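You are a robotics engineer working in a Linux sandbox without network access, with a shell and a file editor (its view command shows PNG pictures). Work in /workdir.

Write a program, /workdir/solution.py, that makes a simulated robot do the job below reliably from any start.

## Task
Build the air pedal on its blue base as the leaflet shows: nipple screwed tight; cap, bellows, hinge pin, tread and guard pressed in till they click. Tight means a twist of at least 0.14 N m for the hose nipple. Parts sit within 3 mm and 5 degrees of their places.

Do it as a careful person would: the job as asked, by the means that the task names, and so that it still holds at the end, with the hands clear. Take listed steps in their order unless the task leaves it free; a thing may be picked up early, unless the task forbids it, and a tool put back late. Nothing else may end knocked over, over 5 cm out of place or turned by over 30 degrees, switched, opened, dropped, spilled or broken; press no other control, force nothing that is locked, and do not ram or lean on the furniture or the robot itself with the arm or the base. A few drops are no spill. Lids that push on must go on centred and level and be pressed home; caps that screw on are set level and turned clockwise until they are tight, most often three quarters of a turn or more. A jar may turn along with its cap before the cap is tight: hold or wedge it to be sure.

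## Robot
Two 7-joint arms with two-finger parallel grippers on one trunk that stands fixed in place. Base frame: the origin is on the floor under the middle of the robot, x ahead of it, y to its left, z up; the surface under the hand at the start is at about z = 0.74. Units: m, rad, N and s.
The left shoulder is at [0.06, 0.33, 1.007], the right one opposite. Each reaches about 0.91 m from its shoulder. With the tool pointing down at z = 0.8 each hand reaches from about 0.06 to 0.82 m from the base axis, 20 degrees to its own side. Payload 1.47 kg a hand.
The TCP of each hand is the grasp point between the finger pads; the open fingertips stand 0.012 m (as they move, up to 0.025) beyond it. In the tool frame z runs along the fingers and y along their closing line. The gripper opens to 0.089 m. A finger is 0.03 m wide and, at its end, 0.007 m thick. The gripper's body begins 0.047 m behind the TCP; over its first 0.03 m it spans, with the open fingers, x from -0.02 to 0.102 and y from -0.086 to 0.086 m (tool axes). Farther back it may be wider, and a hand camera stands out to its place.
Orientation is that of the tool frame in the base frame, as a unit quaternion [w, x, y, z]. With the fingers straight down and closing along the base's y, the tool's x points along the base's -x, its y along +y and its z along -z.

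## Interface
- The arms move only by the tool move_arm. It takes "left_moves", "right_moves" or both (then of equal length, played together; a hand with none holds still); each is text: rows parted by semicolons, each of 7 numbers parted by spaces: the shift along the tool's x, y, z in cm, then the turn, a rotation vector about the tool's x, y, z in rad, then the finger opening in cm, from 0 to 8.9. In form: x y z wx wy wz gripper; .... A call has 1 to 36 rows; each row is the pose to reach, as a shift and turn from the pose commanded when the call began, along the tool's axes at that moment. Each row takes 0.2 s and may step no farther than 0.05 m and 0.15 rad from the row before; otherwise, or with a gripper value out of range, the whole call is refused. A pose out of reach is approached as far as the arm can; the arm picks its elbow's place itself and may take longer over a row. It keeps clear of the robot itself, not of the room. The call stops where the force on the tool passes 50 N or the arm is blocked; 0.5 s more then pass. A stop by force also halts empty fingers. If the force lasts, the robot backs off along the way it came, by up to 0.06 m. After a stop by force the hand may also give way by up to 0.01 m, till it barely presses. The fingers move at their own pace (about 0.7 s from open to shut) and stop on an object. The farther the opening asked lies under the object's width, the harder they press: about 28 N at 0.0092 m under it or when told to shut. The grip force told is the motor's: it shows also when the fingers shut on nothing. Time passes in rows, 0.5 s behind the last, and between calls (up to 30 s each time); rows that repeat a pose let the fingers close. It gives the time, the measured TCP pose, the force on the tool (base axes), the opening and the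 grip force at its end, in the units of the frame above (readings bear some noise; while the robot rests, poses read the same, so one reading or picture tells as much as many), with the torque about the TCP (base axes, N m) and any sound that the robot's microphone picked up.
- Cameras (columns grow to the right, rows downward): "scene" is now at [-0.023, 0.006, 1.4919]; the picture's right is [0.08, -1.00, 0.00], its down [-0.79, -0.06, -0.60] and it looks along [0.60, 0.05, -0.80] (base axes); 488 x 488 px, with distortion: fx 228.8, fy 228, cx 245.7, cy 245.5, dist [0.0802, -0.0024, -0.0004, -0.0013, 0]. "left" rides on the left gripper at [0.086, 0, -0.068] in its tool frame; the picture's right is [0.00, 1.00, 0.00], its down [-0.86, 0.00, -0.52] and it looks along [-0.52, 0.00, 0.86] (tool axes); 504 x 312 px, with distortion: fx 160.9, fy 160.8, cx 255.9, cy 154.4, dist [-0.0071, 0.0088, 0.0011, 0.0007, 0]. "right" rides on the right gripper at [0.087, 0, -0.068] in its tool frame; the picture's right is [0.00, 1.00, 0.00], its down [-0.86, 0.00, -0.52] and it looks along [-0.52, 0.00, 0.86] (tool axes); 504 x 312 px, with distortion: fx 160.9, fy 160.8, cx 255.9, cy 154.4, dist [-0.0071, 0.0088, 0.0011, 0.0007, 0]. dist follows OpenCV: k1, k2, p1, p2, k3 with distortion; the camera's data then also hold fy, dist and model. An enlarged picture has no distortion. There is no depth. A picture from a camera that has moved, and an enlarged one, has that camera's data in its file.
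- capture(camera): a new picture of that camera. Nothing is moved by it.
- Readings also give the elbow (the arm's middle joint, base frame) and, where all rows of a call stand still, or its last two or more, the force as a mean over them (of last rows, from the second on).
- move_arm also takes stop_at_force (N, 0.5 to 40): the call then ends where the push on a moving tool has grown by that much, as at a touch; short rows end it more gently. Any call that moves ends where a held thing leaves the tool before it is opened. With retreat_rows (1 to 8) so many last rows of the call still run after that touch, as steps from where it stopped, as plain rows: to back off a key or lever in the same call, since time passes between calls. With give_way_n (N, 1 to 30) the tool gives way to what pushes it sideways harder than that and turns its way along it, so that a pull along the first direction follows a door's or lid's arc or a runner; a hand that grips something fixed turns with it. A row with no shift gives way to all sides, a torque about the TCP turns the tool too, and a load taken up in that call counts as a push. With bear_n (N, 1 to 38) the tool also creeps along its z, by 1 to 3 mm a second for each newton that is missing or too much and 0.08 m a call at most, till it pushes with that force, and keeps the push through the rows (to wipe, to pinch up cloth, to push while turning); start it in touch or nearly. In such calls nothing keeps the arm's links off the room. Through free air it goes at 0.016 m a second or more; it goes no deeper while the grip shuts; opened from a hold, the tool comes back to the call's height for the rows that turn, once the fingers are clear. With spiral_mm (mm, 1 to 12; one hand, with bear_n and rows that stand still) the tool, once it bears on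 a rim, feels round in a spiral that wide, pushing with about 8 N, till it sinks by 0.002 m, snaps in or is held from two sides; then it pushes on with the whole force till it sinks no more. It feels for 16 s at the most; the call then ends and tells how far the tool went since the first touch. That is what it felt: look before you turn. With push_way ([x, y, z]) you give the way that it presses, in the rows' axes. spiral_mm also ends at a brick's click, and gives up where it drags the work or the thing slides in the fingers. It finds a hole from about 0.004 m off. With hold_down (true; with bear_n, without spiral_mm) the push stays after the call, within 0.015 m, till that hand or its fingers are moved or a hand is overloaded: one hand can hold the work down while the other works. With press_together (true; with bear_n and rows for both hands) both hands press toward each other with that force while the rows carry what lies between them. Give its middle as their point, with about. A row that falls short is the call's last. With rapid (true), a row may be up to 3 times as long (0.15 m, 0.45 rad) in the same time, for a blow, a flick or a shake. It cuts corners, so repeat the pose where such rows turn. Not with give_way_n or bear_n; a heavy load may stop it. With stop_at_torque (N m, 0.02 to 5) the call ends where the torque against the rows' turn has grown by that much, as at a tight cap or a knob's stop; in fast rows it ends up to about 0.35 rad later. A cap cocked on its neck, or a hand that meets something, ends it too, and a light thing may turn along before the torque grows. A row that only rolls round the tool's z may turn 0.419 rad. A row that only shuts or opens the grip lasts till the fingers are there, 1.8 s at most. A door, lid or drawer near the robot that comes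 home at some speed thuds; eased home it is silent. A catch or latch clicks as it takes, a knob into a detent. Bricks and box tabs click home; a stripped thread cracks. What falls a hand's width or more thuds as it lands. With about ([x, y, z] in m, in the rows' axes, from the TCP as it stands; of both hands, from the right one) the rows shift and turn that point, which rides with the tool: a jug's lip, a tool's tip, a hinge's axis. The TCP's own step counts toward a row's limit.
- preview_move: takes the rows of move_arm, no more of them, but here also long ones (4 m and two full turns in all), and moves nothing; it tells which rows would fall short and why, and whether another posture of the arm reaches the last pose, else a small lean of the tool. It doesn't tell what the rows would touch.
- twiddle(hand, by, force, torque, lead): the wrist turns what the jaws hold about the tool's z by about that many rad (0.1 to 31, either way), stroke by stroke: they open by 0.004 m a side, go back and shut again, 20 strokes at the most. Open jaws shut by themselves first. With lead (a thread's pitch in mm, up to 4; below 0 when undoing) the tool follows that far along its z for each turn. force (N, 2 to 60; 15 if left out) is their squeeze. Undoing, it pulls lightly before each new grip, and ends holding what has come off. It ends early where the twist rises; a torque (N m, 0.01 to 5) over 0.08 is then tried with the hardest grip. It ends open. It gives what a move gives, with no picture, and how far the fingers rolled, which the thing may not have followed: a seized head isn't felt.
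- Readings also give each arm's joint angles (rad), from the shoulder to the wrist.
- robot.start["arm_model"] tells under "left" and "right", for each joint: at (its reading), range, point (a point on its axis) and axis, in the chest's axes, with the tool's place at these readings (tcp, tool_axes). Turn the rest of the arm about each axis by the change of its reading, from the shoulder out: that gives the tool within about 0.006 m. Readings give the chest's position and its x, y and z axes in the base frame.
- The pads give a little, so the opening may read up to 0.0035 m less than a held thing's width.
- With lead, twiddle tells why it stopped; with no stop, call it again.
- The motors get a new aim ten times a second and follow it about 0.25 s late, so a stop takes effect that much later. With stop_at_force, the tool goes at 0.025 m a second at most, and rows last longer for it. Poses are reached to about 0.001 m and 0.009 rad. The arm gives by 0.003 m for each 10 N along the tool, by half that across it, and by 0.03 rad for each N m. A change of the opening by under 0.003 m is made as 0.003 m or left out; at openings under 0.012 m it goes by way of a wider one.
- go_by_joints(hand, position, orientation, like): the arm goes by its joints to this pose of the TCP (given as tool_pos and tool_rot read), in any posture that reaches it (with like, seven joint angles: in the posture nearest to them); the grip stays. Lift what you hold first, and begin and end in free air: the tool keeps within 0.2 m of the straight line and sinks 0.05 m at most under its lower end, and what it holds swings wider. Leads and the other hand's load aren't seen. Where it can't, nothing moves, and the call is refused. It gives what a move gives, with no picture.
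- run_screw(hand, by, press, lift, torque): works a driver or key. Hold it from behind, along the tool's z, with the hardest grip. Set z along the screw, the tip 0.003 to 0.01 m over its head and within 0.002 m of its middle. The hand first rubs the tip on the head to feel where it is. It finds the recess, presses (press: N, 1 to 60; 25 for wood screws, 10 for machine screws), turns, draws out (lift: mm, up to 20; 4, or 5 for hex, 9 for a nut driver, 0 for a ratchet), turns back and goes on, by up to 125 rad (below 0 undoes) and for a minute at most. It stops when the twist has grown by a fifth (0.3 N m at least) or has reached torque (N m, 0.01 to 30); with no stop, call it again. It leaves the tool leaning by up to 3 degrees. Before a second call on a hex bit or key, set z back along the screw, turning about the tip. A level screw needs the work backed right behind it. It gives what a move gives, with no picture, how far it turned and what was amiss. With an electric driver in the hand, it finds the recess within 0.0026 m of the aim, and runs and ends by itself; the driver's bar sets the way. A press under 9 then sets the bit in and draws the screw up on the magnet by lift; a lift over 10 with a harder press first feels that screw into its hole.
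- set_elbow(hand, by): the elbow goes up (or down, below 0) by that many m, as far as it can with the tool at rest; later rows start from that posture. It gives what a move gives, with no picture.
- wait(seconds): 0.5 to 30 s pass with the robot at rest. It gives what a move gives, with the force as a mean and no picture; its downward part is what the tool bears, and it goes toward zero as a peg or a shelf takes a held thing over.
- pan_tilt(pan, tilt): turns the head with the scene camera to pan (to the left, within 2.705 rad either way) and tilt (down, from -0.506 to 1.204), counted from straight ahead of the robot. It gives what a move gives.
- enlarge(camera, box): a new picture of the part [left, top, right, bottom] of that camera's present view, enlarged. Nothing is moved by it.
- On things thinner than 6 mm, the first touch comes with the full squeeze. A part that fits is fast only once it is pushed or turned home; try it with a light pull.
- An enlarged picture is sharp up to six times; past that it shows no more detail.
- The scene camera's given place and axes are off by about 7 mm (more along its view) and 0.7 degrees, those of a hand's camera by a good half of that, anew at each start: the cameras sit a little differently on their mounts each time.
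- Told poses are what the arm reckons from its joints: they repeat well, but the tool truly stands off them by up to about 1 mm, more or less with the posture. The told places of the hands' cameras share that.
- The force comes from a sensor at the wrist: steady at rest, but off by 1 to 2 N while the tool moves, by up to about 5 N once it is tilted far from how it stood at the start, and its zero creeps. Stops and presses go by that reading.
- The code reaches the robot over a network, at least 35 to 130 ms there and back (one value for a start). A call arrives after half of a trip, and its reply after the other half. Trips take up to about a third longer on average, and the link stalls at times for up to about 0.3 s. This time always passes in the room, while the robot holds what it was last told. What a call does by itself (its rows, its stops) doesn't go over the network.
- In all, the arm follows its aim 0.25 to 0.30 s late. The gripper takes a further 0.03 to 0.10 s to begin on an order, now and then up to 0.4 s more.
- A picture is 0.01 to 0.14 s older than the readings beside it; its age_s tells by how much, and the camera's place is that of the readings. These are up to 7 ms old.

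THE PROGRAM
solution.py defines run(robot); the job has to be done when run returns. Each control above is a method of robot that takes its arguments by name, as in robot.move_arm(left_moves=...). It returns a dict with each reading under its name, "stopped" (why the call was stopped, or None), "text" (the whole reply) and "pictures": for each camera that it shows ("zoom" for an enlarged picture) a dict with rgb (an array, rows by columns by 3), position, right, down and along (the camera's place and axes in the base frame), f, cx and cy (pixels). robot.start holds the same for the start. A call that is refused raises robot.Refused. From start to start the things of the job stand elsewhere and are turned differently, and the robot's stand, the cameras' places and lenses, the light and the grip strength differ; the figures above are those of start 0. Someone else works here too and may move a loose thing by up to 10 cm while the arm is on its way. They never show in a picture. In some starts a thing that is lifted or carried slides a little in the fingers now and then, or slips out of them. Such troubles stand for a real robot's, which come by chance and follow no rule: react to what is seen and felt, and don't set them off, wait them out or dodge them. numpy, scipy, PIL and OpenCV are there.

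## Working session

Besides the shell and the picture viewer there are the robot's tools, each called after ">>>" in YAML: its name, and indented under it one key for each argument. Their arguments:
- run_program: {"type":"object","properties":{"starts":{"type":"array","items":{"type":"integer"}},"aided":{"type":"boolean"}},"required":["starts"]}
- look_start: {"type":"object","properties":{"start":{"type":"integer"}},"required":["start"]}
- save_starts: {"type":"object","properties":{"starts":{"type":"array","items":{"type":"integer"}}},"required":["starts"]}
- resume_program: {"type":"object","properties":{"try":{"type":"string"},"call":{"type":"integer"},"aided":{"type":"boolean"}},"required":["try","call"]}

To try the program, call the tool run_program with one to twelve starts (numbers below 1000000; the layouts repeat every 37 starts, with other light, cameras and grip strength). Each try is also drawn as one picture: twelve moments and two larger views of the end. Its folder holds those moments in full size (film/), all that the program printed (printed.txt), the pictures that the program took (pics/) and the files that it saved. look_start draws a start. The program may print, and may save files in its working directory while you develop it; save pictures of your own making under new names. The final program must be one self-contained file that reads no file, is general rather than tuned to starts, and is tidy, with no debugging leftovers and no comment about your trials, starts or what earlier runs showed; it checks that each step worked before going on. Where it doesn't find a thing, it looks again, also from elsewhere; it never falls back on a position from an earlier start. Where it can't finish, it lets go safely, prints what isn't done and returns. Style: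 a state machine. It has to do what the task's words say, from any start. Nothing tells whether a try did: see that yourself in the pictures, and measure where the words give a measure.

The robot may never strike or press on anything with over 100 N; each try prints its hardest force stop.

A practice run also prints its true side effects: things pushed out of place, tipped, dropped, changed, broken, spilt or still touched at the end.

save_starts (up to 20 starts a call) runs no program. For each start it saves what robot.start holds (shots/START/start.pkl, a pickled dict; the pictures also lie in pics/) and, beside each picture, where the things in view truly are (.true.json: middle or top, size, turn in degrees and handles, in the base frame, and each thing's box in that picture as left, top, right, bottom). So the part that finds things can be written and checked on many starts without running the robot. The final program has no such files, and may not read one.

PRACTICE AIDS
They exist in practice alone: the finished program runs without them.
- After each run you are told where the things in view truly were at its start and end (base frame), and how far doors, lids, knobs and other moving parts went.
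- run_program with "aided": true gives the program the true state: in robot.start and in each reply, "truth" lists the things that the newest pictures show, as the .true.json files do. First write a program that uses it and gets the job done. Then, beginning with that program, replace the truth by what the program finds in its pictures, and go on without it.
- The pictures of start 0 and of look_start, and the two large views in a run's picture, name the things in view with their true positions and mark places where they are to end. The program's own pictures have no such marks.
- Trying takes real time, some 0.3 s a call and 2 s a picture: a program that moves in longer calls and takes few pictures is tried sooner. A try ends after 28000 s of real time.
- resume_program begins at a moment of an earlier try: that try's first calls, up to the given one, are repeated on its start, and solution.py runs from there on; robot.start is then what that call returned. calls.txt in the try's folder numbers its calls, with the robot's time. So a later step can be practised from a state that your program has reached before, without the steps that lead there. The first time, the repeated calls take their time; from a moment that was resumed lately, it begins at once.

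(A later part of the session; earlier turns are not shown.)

```bash
cd /workdir && cat src/c_arm.py; ls runs | tail -15; cat dev/lg.sh
```

```text
# ----------------------------------------------------------------------------
# The arms
# ----------------------------------------------------------------------------

class Setback(Exception):
    """A step did not work; it may be tried again."""


class Chain:
    """The kinematics of one arm, for many postures at once."""

    EASY = np.array([0.0, 0.3, 0.0, 1.7, 0.0, 1.2, 0.0])

    def __init__(self, model, chest):
        self.rest = np.array(model['at'])
        self.low, self.high = np.array(model['range']).T
        self.points = carry(chest, model['point'])
        self.axes = unit(np.array(model['axis']) @ chest[:3, :3].T)
        u, _, vt = np.linalg.svd(np.array(model['tool_axes']).T)
        self.tool = chest @ frame(model['tcp'], u @ vt)

    def forward(self, q):
        """Tool poses, and a point on each joint's axis and that axis."""
        T = np.tile(np.eye(4), (len(q), 1, 1))
        points, axes = [], []
        for point, axis, turn in zip(self.points, self.axes, (q - self.rest).T):
            points.append(T[:, :3, :3] @ point + T[:, :3, 3])
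            axes.append(T[:, :3, :3] @ axis)
            step = np.tile(np.eye(4), (len(q), 1, 1))
            step[:, :3, :3] = rot(turn[:, None] * axis)
            step[:, :3, 3] = point - step[:, :3, :3] @ point
            T = T @ step
        return T @ self.tool, np.stack(points, 1), np.stack(axes, 1)

    def inverse(self, poses, seed=None):
        """Postures for the poses, and how strained each is (infinite where there is none)."""
        if seed is None:
            out = poses[:, :3, 3] - 0.2 * poses[:, :3, 2] - self.points[0]
            easy = np.tile(self.EASY, (len(poses), 1))
            easy[:, 0] = -np.arctan2(out[:, 1], out[:, 0])
            q = easy.copy()
            T = self.forward(q)[0]
            q[:, 6] = -rotvec(T[:, :3, :3].transpose(0, 2, 1) @ poses[:, :3, :3])[:, 2]
        else:
            easy = np.broadcast_to(seed, (len(poses), 7))
            q = easy.copy()
        for k in range(26):
            T, points, axes = self.forward(q)
            miss = np.hstack([poses[:, :3, 3] - T[:, :3, 3],
                              0.3 * rotvec(poses[:, :3, :3] @ T[:, :3, :3].transpose(0, 2, 1))])
            J = np.concatenate([np.cross(axes, T[:, None, :3, 3] - points), 0.3 * axes], 2)
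            pull = (easy - q) * [0.2, 0, 0.4, 0, 0.1, 0, 0] * (k < 16)
            want = miss - np.einsum('nji,nj->ni', J, pull)
            damping = (3e-3 if k < 8 else 1e-4) * np.eye(6)
            step = pull + (J @ np.linalg.solve(J.transpose(0, 2, 1) @ J + damping, want[..., None]))[..., 0]
            q += step / np.maximum(1, np.abs(step).max(1, keepdims=True) / 0.5)
        if seed is None:
            q = wrap(q)
        room = np.minimum(q - self.low, self.high - q).min(1)
        strain = (0.1 * np.sum((q[:, [2, 4]] / 1.5) ** 2, 1) + np.maximum(0, 0.6 - room)
                  + 2 * np.maximum(0, 1.0 - q[:, 3]) + np.maximum(0, q[:, 3] - 2.6))
        usable = (np.linalg.norm(miss, axis=1) < 3e-4) & (room > 0.1) & (q[:, 3] > 0.62)
        return q, np.where(usable, strain, np.inf)

    def link_balls(self, q):
        """Balls that cover the forearm."""
        points = self.forward(q)[1]
        share = np.linspace(0, 1, 5)[None, :, None]
        centres = points[:, None, 5] * (1 - share) + points[:, None, 3] * share
        return np.concatenate([centres, np.full(centres.shape[:2] + (1,), 0.07)], 2)


def between(a, b, share):
    w = rotvec(a[:3, :3].T @ b[:3, :3])
    return frame(a[:3, 3] + share * (b[:3, 3] - a[:3, 3]), a[:3, :3] @ rot(share * w))


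def apart(a, b):
    """The distance and the angle between two poses."""
    return np.linalg.norm(a[:3, 3] - b[:3, 3]), np.linalg.norm(rotvec(a[:3, :3].T @ b[:3, :3]))


class Arm:
    """One arm. aim is the pose that it was last told, pose the one that it reads.

    load is the thing in its fingers and hold the tool's pose in that thing's frame."""

    def __init__(self, robot, side):
        self.robot, self.side = robot, side
        start = robot.start
        chest = frame(start['chest position'], np.array(start['chest axes']).T)
        self.chain = Chain(start['arm_model'][side], chest)
        self.note(start)
        self.aim, self.asked = self.pose, WIDEST
        self.load = self.hold = self.first_hold = self.span = None
        self.clicks = 0

    def note(self, reply):
        w, x, y, z = reply[self.side + '_tool_rot']
        self.pose = frame(reply[self.side + '_tool_pos'], Rotation.from_quat([x, y, z, w]).as_matrix())
        self.joints = np.array(reply[self.side + '_joint angles'])
        self.opening, self.squeeze = reply[self.side + '_opening'], reply[self.side + '_grasp_force']
        self.force = np.array(reply[self.side + '_contact_force'])
        self.torque = np.array(reply[self.side + '_ft_torque'])
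        self.stopped, self.text = reply['stopped'], reply['text']

    def order(self, control, **arguments):
        try:
            self.note(control(**arguments))
        except self.robot.Refused as refusal:
            raise Setback('the %s arm refused: %s' % (self.side, refusal))
        self.clicks += 'snap' in self.text or 'click' in self.text
        if self.load:
            self.load.pose = self.pose @ inv(self.hold)

    def play(self, poses, openings=None, **options):
        """Plays the poses as rows. Returns False if it was stopped on the way."""
        openings = np.broadcast_to(self.asked if openings is None else openings, len(poses))
        for first in range(0, len(poses), 36):
            rows = []
            for pose, opening in zip(poses[first:first + 36], openings[first:]):
                step = inv(self.aim) @ pose
                rows.append(' '.join('%.4f' % v for v in (*step[:3, 3] * 100, *rotvec(step[:3, :3]), opening * 100)))
            self.order(self.robot.move_arm, **{self.side + '_moves': ';'.join(rows)}, **options)
            self.asked = opening
            distance, turn = apart(pose, self.pose)
            adrift = distance > 0.012 + 0.001 * np.linalg.norm(self.force) or turn > 0.15
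            self.aim = self.pose if self.stopped or adrift else pose
            if self.stopped:
                return False
        return True

    def rows_to(self, goal, pace=0.04, start=None):
        start = self.aim if start is None else start
        distance, turn = apart(start, goal)
        n = max(1, int(np.ceil(max(distance / pace, turn / 0.14))))
        return [between(start, goal, k / n) for k in range(1, n + 1)]

    def line(self, goal, opening=None, pace=0.04, dwell=0, **options):
        return self.play(self.rows_to(goal, pace) + [goal] * dwell, opening, **options)

    def steer(self, goal, **options):
        """A line that allows for how far the arm stands off its aim."""
        return self.line(goal @ inv(self.pose) @ self.aim, **options)

    def grip(self, opening):
        self.play([self.aim], opening)

    def holding(self):
        return self.squeeze > 1.2 and self.opening > 0.0015

    def take_up(self, thing, hold, span):
        self.load, self.hold, self.first_hold, self.span = thing, hold, hold, span

    def push(self, way, depth, limit, step=0.002, backstop=None):
        """Feels forward, giving way to the sides, till a click, the depth or the force limit. Returns the force.

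        The backstop is another arm that leans back against the push so as to stay where it is."""
        zero, start, clicks = self.force, self.pose[:3, 3], self.clicks
        post = backstop.pose[:3, 3] if backstop else None
        force, aside = 0.0, np.zeros(3)
        for _ in range(70):
            left = depth - (self.pose[:3, 3] - start) @ way
            if left < 0.0003 or force >= limit or self.clicks > clicks:
                break
            if not self.play([shifted(self.aim, way * min(step, left + 0.001) + 0.00015 * aside)]):
                break
            force = (zero - self.force) @ way
            aside = self.force - zero + force * way
            if backstop and force > 5:
                heard = backstop.clicks
                backstop.play([shifted(backstop.aim, np.clip(post - backstop.pose[:3, 3], -0.003, 0.003) * 0.7)])
                self.clicks += backstop.clicks - heard
        return force

    def ease(self):
        """Takes the force off the tool without moving it away."""
        self.line(frame(self.pose[:3, 3], self.aim[:3, :3]), pace=0.01)

    def homeward(self, point):
        """The level direction from a point to the shoulder."""
        return unit((self.chain.points[0] - point) * [1, 1, 0])

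    def twist(self, centre):
        """The torque that the tool feels about an upright line through a point."""
        return self.torque[2] + np.cross(self.pose[:3, 3] - centre, self.force)[2]

    def swing_to(self, goal, posture):
        """Goes by the joints to a pose; where the robot declines that, in rows along the same way."""
        x, y, z, w = Rotation.from_matrix(goal[:3, :3]).as_quat()
        try:
            self.order(self.robot.go_by_joints, hand=self.side, position=goal[:3, 3].tolist(),
                       orientation=[w, x, y, z], like=posture.tolist())
        except Setback:
            rows = [self.aim]
            for pose in [*self.chain.forward(np.linspace(self.joints, posture, 9))[0][1:-1], goal]:
                rows += self.rows_to(pose, start=rows[-1])
            return self.play(rows[1:] + [goal]) and apart(self.pose, goal)[0] < 0.005
        self.aim = self.pose if self.stopped else goal
        return not self.stopped
041_start28
042_start28
043_start28
044_start1
044_start10
044_start14
044_start16
044_start2
044_start3
044_start30
044_start32
044_start33
044_start34
044_start35
044_start5
#!/bin/bash
# lg.sh run_start pattern [before] [after] [max]: overview lines round a pattern
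d=$(printf 'runs/%03d_start%s' ${1%_*} ${1#*_})
grep -v '^     ' $d/log.txt | grep -v 'true base' | grep -m${5:-1} -B${3:-14} -A${4:-2} -E "$2" | cut -c1-160
```

```bash
cd /workdir && grep -n 'slipped' runs/044_start2/log.txt | head; grep -v '^     ' runs/044_start2/log.txt | grep -v 'true base' | sed -n 1,110p | cut -c1-170
```

```text
95:!! SETBACK the nipple has slipped out
ORIENT step 0 nipple  [calls 0 views 0 real 0s] l tilt 0 yaw 0 camv
   seek v1 scene base 0.74 at [685.6 -35.6 762.1] moved [4.6 1.7 -0.4][0.0 0.2 0.9]
    ~ true nipple [642.0 -250.0 752.0] yaw -172.0 tilt 90 
    ~ true nipple [642.0 -250.0 752.0] yaw -172.0 tilt 90 
    ~ true nipple [642.0 -250.0 752.0] yaw -172.0 tilt 90 
   calibrate left 0.71 mount [-2.2 1.7 12.6][0.00 0.11 -0.10] base [693.7 -49.8 740.0]
    ~ true nipple [642.0 -250.0 752.0] yaw -172.0 tilt 90 
    ~ true nipple [642.0 -250.0 752.0] yaw -172.0 tilt 90 
    ~ true nipple [642.0 -250.0 752.0] yaw -172.0 tilt 90 
   calibrate right 0.77 mount [3.5 -0.5 -3.2][0.33 0.09 0.11] base [695.0 -48.6 740.0]
   calibrate scene 0.78 mount [-3.3 2.3 -11.8][0.52 0.87 0.56] base [695.0 -48.6 740.0]
   seek v10 scene base 0.87 at [696.5 -48.7 762.9] moved [1.2 -0.8 0.4][0.0 -0.1 -0.3]
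SURVEY step 0 nipple  [calls 18 views 11 real 85s] l tilt 0 yaw 90 camv
   base v11 scene [0.81] at [695.2 -48.6 740.0] -0.3 moved [-1.4 0.0 -0.0][0.0 0.0 0.0]
   seek v13 scene board 0.89 at [765.4 -208.2 750.5] moved [4.6 0.3 0.0][0.1 0.1 5.8]
   seek v14 scene rest 0.58 at [566.8 138.8 748.0] moved [-0.8 0.3 -0.0][0.0 -0.0 -2.7]
   seek v15 scene rest 0.27 at [922.6 -465.0 748.2] moved [6.0 -9.8 0.2][-0.0 0.0 -11.3]
   seek v16 scene guard 1.04 at [843.0 205.4 765.0] moved [2.7 1.4 0.0][0.1 -0.2 -1.2]
   seek v17 scene treadle 0.96 at [720.7 71.6 752.9] moved [-0.1 -0.7 -0.1][0.0 -0.0 -3.1]
   seek v18 scene tread 1.12 at [493.7 146.3 753.0] moved [-5.4 -2.2 7.8][-7.1 -10.5 -4.9]
   seek v19 scene bellows 1.08 at [525.2 2.5 754.7] moved [1.3 -0.3 0.2][-0.0 -0.1 0.0]
   seek v20 scene pin 0.92 at [736.6 -200.1 757.0] moved [-10.8 3.2 8.9][-0.0 0.0 3.3]
   seek v21 scene nipple 0.82 at [641.4 -248.9 752.1] moved [-0.1 -0.2 0.0][0.0 -0.0 8.3]
   seek v22 scene cap 1.22 at [670.5 -386.5 747.3] moved [0.0 0.3 -0.0][0.0 -0.0 -1.4]
   seek v23 scene spring 1.22 at [567.3 -151.8 754.7] moved [0.5 -0.0 -0.0][-0.0 0.0 0.0]
   seek v24 scene spring 1.20 at [538.4 -323.5 754.7] moved [-0.8 1.2 -0.0][-0.0 -0.0 0.0]
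TAKE step 0 nipple  [calls 18 views 25 real 208s] l tilt 0 yaw 90 camv
   plan nipple right cost 0.78 w 24 tilt 52 yaw -171 cam^ 
    ~ true nipple [642.0 -250.0 752.0] yaw -172.0 tilt 90 mine [641.4 -248.9 752.1]
   seek v25 right nipple 0.89 at [644.1 -249.8 752.2] moved [2.7 -0.8 0.1][0.0 -0.0 -0.9]
    ~ true nipple [642.0 -250.0 752.0] yaw -172.0 tilt 90 mine [644.1 -249.8 752.2]
   refine v26 take_state nipple 0.79 [-0.4 0.1 0.5][0.0 -0.1 -0.0]
   refine v26 take_state nipple 0.77 [-0.4 0.1 0.6][0.0 -0.1 0.0]
SEAT step 0 nipple  [calls 26 views 27 real 242s] r tilt 51 yaw -172 cam^
    ~ true nipple [773.0 -48.0 820.0] yaw -134.0 tilt 0 mine [774.1 -48.9 819.3]
   load v27 nipple 0.64/0.69 in tool [-1.0 1.0 -0.5][-0.0 -0.0 0.0]
   base v27 right [0.79] at [695.5 -48.0 740.3] -0.3 moved [0.3 0.6 0.3][-0.0 0.0 -0.0]
    ~ true nipple [774.0 -48.0 785.0] yaw -134.0 tilt 0 mine [774.4 -48.1 786.0]
   load v28 nipple 0.72/0.72 in tool [0.4 -0.0 0.2][0.0 -0.0 -0.0]
   base v28 right [0.77] at [695.3 -48.4 740.3] -0.3 moved [-0.2 -0.3 0.1][-0.0 0.0 0.0]
   push depth 22.0 limit 4 -> went 6.1 side [0.1 0.0 0.0] force 4.3 clicks 0
   short 7.6 off [0.1 -0.4 -0.0][0.2 -0.1 -0.0]
   short 6.6 off [-0.3 -0.6 -0.0][-0.0 0.1 0.0]
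!! SETBACK the nipple has slipped out
RECOVER step 0 nipple  [calls 41 views 29 real 277s] r tilt 38 yaw 44 camv
SURVEY step 0 nipple  [calls 43 views 29 real 279s] r tilt 38 yaw 44 camv
   base v29 scene [0.79] at [695.2 -48.6 740.1] -0.3 moved [-0.1 -0.3 -0.3][0.0 -0.1 -0.0]
   seek v31 scene guard 1.03 at [843.0 205.4 765.0] moved [2.7 1.5 0.0][0.1 -0.2 -1.2]
   seek v32 scene nipple 0.70 at [770.1 -48.8 776.9] moved [-28.7 0.1 24.8][22.0 38.0 25.9]
   seek v33 scene nipple 0.40 at [931.7 -511.9 754.0] moved [2.0 0.0 1.8][46.6 26.9 57.6]
   seek v34 scene nipple 0.26 at [439.5 331.3 752.2] moved [10.8 -7.7 0.0][0.0 0.0 74.8]
   seek v35 scene nipple 0.28 at [479.0 331.1 752.1] moved [7.2 0.0 -0.0][0.0 -0.0 0.1]
TAKE step 0 nipple  [calls 45 views 36 real 356s] r tilt 0 yaw -89 camv
   plan nipple right cost 0.57 w 24 tilt 23 yaw 2 camv 
    ~ true nipple [773.0 -50.0 776.0] yaw -134.0 tilt 0 mine [770.1 -48.8 776.9]
   seek v36 right nipple 0.65 at [765.0 -48.9 779.1] moved [-5.1 -0.1 2.2][-1.8 28.9 -0.9]
TAKE step 0 nipple  [calls 48 views 37 real 374s] r tilt 23 yaw 2 camv
   plan nipple right cost 0.44 w 24 tilt 22 yaw -59 cam^ 
    ~ true nipple [773.0 -50.0 776.0] yaw -134.0 tilt 0 mine [765.0 -48.9 779.1]
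   seek v37 right nipple 0.80 at [770.4 -47.1 780.2] moved [5.4 1.8 1.1][-3.6 9.0 -1.3]
TAKE step 0 nipple  [calls 51 views 38 real 398s] r tilt 22 yaw -59 cam^
   plan nipple right cost 0.47 w 24 tilt 25 yaw -106 cam^ 
    ~ true nipple [773.0 -50.0 776.0] yaw -134.0 tilt 0 mine [770.4 -47.1 780.2]
   seek v38 right nipple 0.90 at [774.5 -49.3 773.6] moved [4.1 -2.2 -6.6][-2.5 -2.3 -0.3]
    ~ true nipple [773.0 -50.0 776.0] yaw -134.0 tilt 0 mine [774.5 -49.3 773.6]
   refine v39 take_state nipple 0.59 [-0.4 0.6 2.1][8.0 9.5 0.6]
   refine v39 take_state nipple 0.69 [-0.4 1.2 3.1][5.7 11.0 -0.1]
SEAT step 0 nipple  [calls 59 views 40 real 453s] r tilt 23 yaw -110 cam^
PUT_DOWN step 0 nipple  [calls 59 views 40 real 453s] r tilt 23 yaw -110 cam^
   push depth 20.0 limit 2 -> went 1.0 side [0.1 -0.4 0.0] force 2.6 clicks 0
SURVEY step 0 nipple  [calls 66 views 40 real 480s] r tilt 23 yaw -110 cam^
   base v40 scene [0.79] at [694.7 -49.5 740.0] -0.8 moved [-0.5 -0.9 -0.0][0.0 0.0 -0.5]
   seek v42 scene nipple 0.83 at [768.5 -50.4 780.2] moved [-5.5 -2.3 3.4][1.8 2.1 -0.0]
TAKE step 0 nipple  [calls 67 views 43 real 506s] r tilt 0 yaw -89 camv
   plan nipple right cost 0.43 w 24 tilt 23 yaw -134 cam^ 
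    ~ true nipple [773.0 -51.0 776.0] yaw -135.0 tilt 0 mine [768.5 -50.4 780.2]
   seek v43 right nipple 1.10 at [773.6 -50.2 776.0] moved [5.1 0.2 -4.2][-2.6 1.5 0.1]
    ~ true nipple [773.0 -51.0 776.0] yaw -135.0 tilt 0 mine [773.6 -50.2 776.0]
   refine v44 take_state nipple 0.82 [-0.2 0.1 0.2][1.8 -3.2 0.0]
   refine v44 take_state nipple 0.77 [-0.0 0.2 0.2][0.8 -0.2 -0.0]
SEAT step 0 nipple  [calls 75 views 45 real 556s] r tilt 21 yaw -134 cam^
PUT_DOWN step 0 nipple  [calls 75 views 45 real 556s] r tilt 21 yaw -134 cam^
   push depth 20.0 limit 2 -> went 0.9 side [0.0 -0.3 0.0] force 3.8 clicks 0
SURVEY step 0 nipple  [calls 83 views 45 real 575s] r tilt 21 yaw -134 cam^
   base v45 scene [0.78] at [694.2 -50.3 740.0] -1.2 moved [-0.5 -0.8 -0.0][0.0 0.0 -0.4]
   seek v47 scene guard 1.03 at [842.9 205.4 765.0] moved [2.8 1.5 0.0][0.1 -0.2 -1.2]
   seek v48 scene nipple 0.82 at [767.6 -51.7 780.6] moved [-6.0 -1.7 4.3][1.3 -0.9 -0.0]
TAKE step 0 nipple  [calls 84 views 49 real 601s] r tilt 0 yaw -90 camv
   plan nipple right cost 0.43 w 24 tilt 23 yaw -134 cam^ 
    ~ true nipple [772.0 -53.0 776.0] yaw -135.0 tilt 0 mine [767.6 -51.7 780.6]
   seek v49 right nipple 1.08 at [772.8 -51.5 775.7] moved [5.2 0.2 -4.9][-1.9 1.3 0.0]
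    ~ true nipple [772.0 -53.0 776.0] yaw -135.0 tilt 0 mine [772.8 -51.5 775.7]
   refine v50 take_state nipple 0.81 [0.0 0.2 0.4][1.9 -3.3 0.0]
   refine v50 take_state nipple 0.81 [0.0 0.1 0.2][2.1 -3.2 0.0]
SEAT step 0 nipple  [calls 92 views 51 real 644s] r tilt 24 yaw -134 cam^
PUT_DOWN step 0 nipple  [calls 92 views 51 real 644s] r tilt 24 yaw -134 cam^
   push depth 20.0 limit 2 -> went 1.1 side [0.0 -0.3 0.0] force 4.2 clicks 0
SURVEY step 0 nipple  [calls 100 views 51 real 665s] r tilt 24 yaw -134 cam^
   base v51 scene [0.80] at [693.4 -51.1 740.0] -1.8 moved [-0.8 -0.8 0.0][-0.0 0.0 -0.6]
   seek v53 scene nipple 0.81 at [767.5 -53.3 780.1] moved [-5.3 -2.0 4.3][0.6 1.1 0.0]
TAKE step 0 nipple  [calls 101 views 54 real 683s] r tilt 0 yaw -89 camv
   plan nipple right cost 0.43 w 24 tilt 24 yaw -134 cam^ 
    ~ true nipple [771.0 -54.0 776.0] yaw -135.0 tilt 0 mine [767.5 -53.3 780.1]
   seek v54 right nipple 1.09 at [772.6 -53.1 776.4] moved [5.1 0.3 -3.7][-2.9 1.4 0.0]
    ~ true nipple [771.0 -54.0 776.0] yaw -135.0 tilt 0 mine [772.6 -53.1 776.4]
   refine v55 take_state nipple 0.81 [-0.3 0.0 -0.2][2.0 -2.7 0.0]
   refine v55 take_state nipple 0.77 [-0.1 0.1 -0.1][0.4 0.4 -0.0]
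SEAT step 0 nipple  [calls 109 views 56 real 721s] r tilt 21 yaw -134 cam^
PUT_DOWN step 0 nipple  [calls 109 views 56 real 721s] r tilt 21 yaw -134 cam^
   push depth 20.0 limit 2 -> went 0.9 side [0.5 -0.6 0.0] force 4.7 clicks 0
```

```bash
cd /workdir && n=$(grep -n 'in the way of the nipple' runs/044_start33/log.txt | head -1 | cut -d: -f1); sed -n "$((n-30)),$((n+12))p" runs/044_start33/log.txt | cut -c1-230; cat dev/z_debug.py
```

```text
      t: 126.0 r r1 p[510.4 -210.1 769.8] F[-0.2 0.2 0.1] M[-0.03 -0.03 0.00] o52.7/0  
      t: 128.1 r r7 p[510.3 -210.0 834.4] F[-0.1 0.0 -0.1] M[-0.02 -0.01 0.00] o52.7/0  
TAKE step 0 nipple  [calls 36 views 28 real 338s] r tilt 0 yaw -150 camv
   plan nipple left cost 0.76 w 24 tilt 52 yaw 119 cam^ 
      t: 131.0 l r1 p[329.7 470.2 980.2] F[0.1 -0.2 -0.3] M[0.03 0.01 0.00] o42.5/0  
      t: 133.8 r J p[329.9 -469.9 979.9] F[0.2 -0.1 0.1] M[0.02 0.03 -0.01] o52.7/0  
      t: 136.3 l J p[494.1 210.4 930.7] F[0.3 0.0 -0.3] M[0.03 -0.01 -0.03] o42.5/0  
      t: 138.3 l J p[474.6 -148.5 808.8] F[0.2 -0.2 -0.1] M[0.10 0.03 -0.04] o42.5/0  
      t: 139.4 l r2 p[474.6 -148.2 808.5] F[0.2 -0.1 -0.3] M[0.06 0.01 -0.04] o42.5/0  
    ~ true nipple [508.0 -211.0 752.0] yaw -150.0 tilt 90 mine [510.0 -210.0 752.2]
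    ~ true base [594.0 50.0 763.0] yaw -90.0 tilt 0 
   seek v28 left nipple 0.87 at [509.0 -211.9 752.4] moved [-1.0 -1.9 0.2][-0.0 -0.0 -0.4]
      t: 143.4 l r6 p[486.9 -173.7 788.0] F[0.1 -0.2 -0.3] M[0.07 0.00 -0.03] o42.5/0  
    ~ true nipple [508.0 -211.0 752.0] yaw -150.0 tilt 90 mine [509.0 -211.9 752.4]
    ~ true base [594.0 50.0 763.0] yaw -90.0 tilt 0 
   refine v29 take_state nipple 0.68 [0.1 0.2 0.2][-0.1 -0.1 -0.1]
   refine v29 take_state nipple 0.66 [0.1 0.1 0.2][-0.1 -0.1 -0.1]
      t: 144.7 l r1 p[490.0 -176.4 785.0] F[0.2 -0.2 -0.1] M[0.09 0.02 -0.03] o42.5/0  
      t: 147.4 l r10 p[498.3 -194.2 769.3] F[0.0 0.3 -0.3] M[0.02 -0.01 -0.04] o42.5/0  
      t: 148.7 l r1 p[498.4 -194.1 769.2] F[0.2 0.2 -0.1] M[0.05 0.01 -0.04] o23.6/28  
      t: 150.4 l r5 p[498.3 -193.7 819.0] F[0.5 -0.1 -0.7] M[0.09 0.05 -0.07] o23.6/28  
SEAT step 0 nipple  [calls 46 views 30 real 370s] l tilt 52 yaw 119 cam^
      t: 152.7 l J p[588.4 -85.1 850.7] F[0.2 -0.2 -0.7] M[0.05 0.01 -0.01] o23.6/28  
      t: 154.3 l J p[660.0 38.1 840.3] F[0.4 0.0 -0.9] M[0.03 -0.06 0.01] o23.6/28  
      t: 155.4 l r2 p[660.1 38.3 840.1] F[0.1 -0.2 -0.8] M[0.04 -0.07 -0.01] o23.6/28  
    ~ true nipple [672.0 51.0 820.0] yaw -146.0 tilt 1 mine [672.3 49.8 819.5]
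    ~ true base [594.0 50.0 763.0] yaw -90.0 tilt 0 
   load v30 nipple 0.69/0.74 in tool [-0.7 0.2 -0.4][0.0 -0.0 -0.0]
   base v30 left [0.78] at [594.7 50.2 740.5] -0.2 moved [1.5 0.5 0.6][-0.0 0.1 -0.2]
      t: 157.5 l r7 p[661.2 38.2 814.2] F[0.0 -0.1 -0.3] M[0.04 -0.09 -0.02] o12.4/0 STOP stopped in row 4 (left hand): the held thing left the tool; the commanded pose is now the measured one
!! SETBACK something is in the way of the nipple
RECOVER step 0 nipple  [calls 50 views 31 real 387s] l tilt 38 yaw 45 camv
      t: 158.4 l r1 p[661.2 38.2 814.3] F[0.2 -0.3 -0.2] M[0.04 -0.05 0.01] o12.4/0  
      t: 159.4 r r1 p[330.0 -469.9 980.0] F[0.0 0.0 -0.2] M[0.00 0.00 0.00] o52.7/0  
SURVEY step 0 nipple  [calls 52 views 31 real 391s] l tilt 38 yaw 44 camv
      t: 161.9 l J p[329.4 470.2 980.0] F[0.4 0.1 -0.4] M[-0.02 0.06 0.00] o12.4/0  
   base v31 scene [0.78] at [593.3 49.6 739.9] 0.0 moved [-1.4 -0.6 -0.5][0.0 -0.1 0.2]
   seek v33 scene nipple 0.62 at [757.1 18.8 751.5] moved [6.0 -0.0 -0.6][8.6 -32.3 31.4]
   seek v34 scene nipple 0.40 at [841.9 -429.7 752.3] moved [10.9 -14.5 0.1][-0.1 0.0 -151.7]
   seek v35 scene nipple 0.30 at [715.7 320.6 752.2] moved [-4.1 -6.5 0.1][0.0 -0.0 13.7]
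   seek v36 scene nipple 0.30 at [597.7 -198.8 759.2] moved [-4.9 2.3 7.1][0.0 0.0 -0.1]
TAKE step 0 nipple  [calls 53 views 37 real 448s] l tilt 0 yaw 90 camv
   plan nipple right cost 1.50 w 24 tilt 56 yaw -129 cam^ stopover [514.2 -217.4 752.2]


# ---- development only ----
import pickle as _pickle, time as _time, os as _os
np.set_printoptions(precision=4, suppress=True, linewidth=200)
_log = open('log.txt', 'w'); _n = [0]; _T0 = _time.time(); _truth = []; _calls = [0]
def L(*a):
    _log.write(' '.join(str(x) for x in a) + '\n'); _log.flush()
def _mm(v): return '[' + ' '.join('%.1f' % x for x in np.asarray(v) * 1000) + ']'
def _f(v, n=1): return '[' + ' '.join('%.*f' % (n, x) for x in v) + ']'
def _desc(T): return 'tilt %d yaw %d cam%s' % (np.degrees(angle(T[:3, 2], -UP)), np.degrees(heading(-T[:3, 0])), '^' if T[2, 0] > 0.01 else 'v')
def _diff(kind, a, b):
    m = SHAPES[kind].middle
    if kind in SEAT_OF: a = like(kind, a, b)
    return _mm(carry(a, m) - carry(b, m)) + _f(np.degrees(rotvec(a[:3, :3] @ b[:3, :3].T)))
def _extra(text): return ' | '.join(l for l in text.split('\n') if l and not l.startswith(('t:', 'left_', 'right_', 'chest', 'head', 'left joints', 'right joints')))[:200]
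_order = Arm.order
def order(self, control, **k):
    _calls[0] += 1
    try: _order(self, control, **k)
    except Setback as e: L('      refused', e); raise
    rows = k.get(self.side + '_moves')
    L('      %s %s %s p%s F%s M%s o%.1f/%.0f %s %s' % (self.text[:10].split('\n')[0], self.side[0], 'J' if 'like' in k else 'r%d' % (rows.count(';') + 1), _mm(self.pose[:3, 3]), _f(self.force), _f(self.torque, 2), self.opening * 1000, self.squeeze, 'STOP' if self.stopped else '', _extra(self.text)))
Arm.order = order
_push = Arm.push
def push(self, way, depth, limit, *a, **k):
    p = self.pose[:3, 3]; f = _push(self, way, depth, limit, *a, **k); d = self.pose[:3, 3] - p
    L('   push depth %.1f limit %d -> went %.1f side %s force %.1f clicks %d' % (depth * 1000, limit, d @ way * 1000, _mm(d - way * (d @ way)), f, self.clicks)); return f
Arm.push = push
_views = []
_look = Camera.look
def look(self, *a, **k):
    v = _look(self, *a, **k); v.n = len(_views); v.cam = self.name; v.drawn = []; _views.append(v)
    if len(_views) > 6: _flush(_views[-7]); _views[-7] = None
    return v
Camera.look = look
_os.makedirs('v', exist_ok=True)
def _flush(v):
    if v is None: return
    _pickle.dump(dict(jpg=cv2.imencode('.png', v.rgb)[1], told=v.told, pose=v.pose, f=v.f, centre=v.centre, hand=v.hand, cam=v.cam, drawn=v.drawn), open('v/%03d.pkl' % v.n, 'wb'))
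def _draw(v, tag, kind, pose, others=()):
    if pose is not None: v.drawn.append((tag, kind, pose.copy(), [(t.kind, t.pose.copy()) for t in others]))
_scores = []
_refine = refine
def refine(views, kind, pose, *a, **k):
    f = _refine(views, kind, pose, *a, **k); _scores.append(f.score)
    import sys as _s
    who = _s._getframe(1).f_code.co_name
    if who in ('take_state', 'sits', 'align'):
        L('   refine v%d %s %s %.2f %s' % (views[-1].n, who, kind, f.score, _diff(kind, f.pose, pose))); _draw(views[-1], who, kind, f.pose, a[1])
    return f
_seek = seek
def seek(view, kind, pose, reach, others, *a):
    f = _seek(view, kind, pose, reach, others, *a)
    L('   seek v%d %s %s %.2f %s' % (view.n, view.cam, kind, f.score, '' if f.pose is None else 'at ' + _mm(carry(f.pose, SHAPES[kind].middle)) + ' moved ' + _diff(kind, f.pose, pose))); _draw(view, 'seek', kind, f.pose, others); return f
_fix_base = fix_base
def fix_base(view, bench, *a):
    p = bench.base.pose; del _scores[:]
    try: _fix_base(view, bench, *a)
    finally:
        L('   base v%d %s %s at %s %.1f moved %s' % (view.n, view.cam, _f(_scores, 2), _mm(bench.base.pose[:3, 3]), np.degrees(heading(bench.base.pose[:3, 0])), _diff('base', bench.base.pose, p))); _draw(view, 'base', 'base', bench.base.pose, bench.besides(bench.base))
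_trim_base = trim_base
def trim_base(view, bench, *a):
    p = bench.base.pose; del _scores[:]
    try: _trim_base(view, bench, *a)
    finally:
        L('   base v%d %s %s at %s %.1f moved %s' % (view.n, view.cam, _f(_scores, 2), _mm(bench.base.pose[:3, 3]), np.degrees(heading(bench.base.pose[:3, 0])), _diff('base', bench.base.pose, p))); _draw(view, 'base', 'base', bench.base.pose, bench.besides(bench.base))
_fix_load = fix_load
def fix_load(view, arm, bench):
    p = arm.pose @ inv(arm.hold); del _scores[:]; t = arm.load
    try: _fix_load(view, arm, bench)
    finally:
        L('   load v%d %s %.2f/%.2f in tool %s' % (view.n, t.kind, _scores[0], max(_scores), _diff(t.kind, inv(arm.pose) @ t.pose, inv(arm.pose) @ p))); _draw(view, 'load', t.kind, t.pose, bench.besides(t))
_calibrate = calibrate
def calibrate(views, base, *a):
    m, f = _calibrate(views, base, *a); L('   calibrate %s %.2f mount %s%s base %s' % (views[0].cam, f.score, _mm(m[:3]), _f(np.degrees(m[3:]), 2), _mm(f.pose[:3, 3])))
    for v in views: _draw(v, 'cal', 'base', f.pose)
    return m, f
_choose = Job.choose
def choose(self):
    t, p = _choose(self); L('   plan %s %s cost %.2f w %.0f %s %s' % (t.kind, p.arm.side, p.cost, p.width * 1000, _desc(p.tool), '' if p.stopover is None else 'stopover ' + _mm(p.stopover[:3, 3]))); return t, p
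Job.choose = choose
_shove = Bench.shove
def shove(self, *a):
    s = _shove(self, *a); L('   shove', s and '%s %s %s' % (s.arm.side, _desc(s.pose), _mm(s.slide) + str(s.frees))); return s
Bench.shove = shove
_short = Job.short_of_seat
def short(self):
    s = _short(self); L('   short %.1f off %s' % (s, _diff(self.part.kind, self.part.pose, self.seat(s)))); return s
Job.short_of_seat = short
_twist = Arm.twist
def twist(self, c):
    t = _twist(self, c); L('     twist %.3f' % t); return t
Arm.twist = twist
def _wrap(name):
    f = getattr(Job, name)
    def g(self):
        L('%s step %d %s  [calls %d views %d real %.0fs] %s' % (name[:-6].upper(), self.done, STEPS[self.done].kind if self.done < len(STEPS) else '', _calls[0], len(_views), _time.time() - _T0, self.arm.side[0] + ' ' + _desc(self.arm.pose)))
        _pickle.dump(dict(things=[(t.kind, t.pose, t.fitted) for t in self.bench.things]), open('v/state%03d_%s.pkl' % (len(_views), name), 'wb'))
        try: return f(self)
        except Setback as e: L('!! SETBACK', e); raise
    setattr(Job, name, g)
for _name in [n for n in dir(Job) if n.endswith('_state')]: _wrap(_name)
_KIND = {'pedal base': 'base', 'hose nipple': 'nipple', 'dust cap': 'cap', 'air bellows': 'bellows', 'return spring': 'spring', 'pedal treadle': 'treadle', 'hinge pin': 'pin', 'ribbed tread': 'tread', 'toe guard': 'guard'}
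_job = []
def _spy(robot):
    enlarge = robot.enlarge
    def spied(**k):
        r = enlarge(**k); j = _job[0]
        if r.get('truth') and j.done < len(STEPS) and k['camera'] != 'scene':
            for t in r['truth']:
                if _KIND.get(t['name']) in (STEPS[j.done].kind, 'base'): L('    ~ true', _KIND[t['name']], _mm(t['centre']), 'yaw', t['yaw'], 'tilt', t['tilt'], '' if not j.part or t['name'] == 'pedal base' else 'mine ' + _mm(j.part.middle))
        return r
    robot.enlarge = spied
def run(robot):
    _pickle.dump({k: v for k, v in robot.start.items() if k != 'pictures'}, open('start.pkl', 'wb'))
    _job.append(Job(robot))
    try: _spy(robot)
    except Exception as e: L('no spy', e)
    try: _job[0].run()
    finally:
        for v in _views: _flush(v)
```

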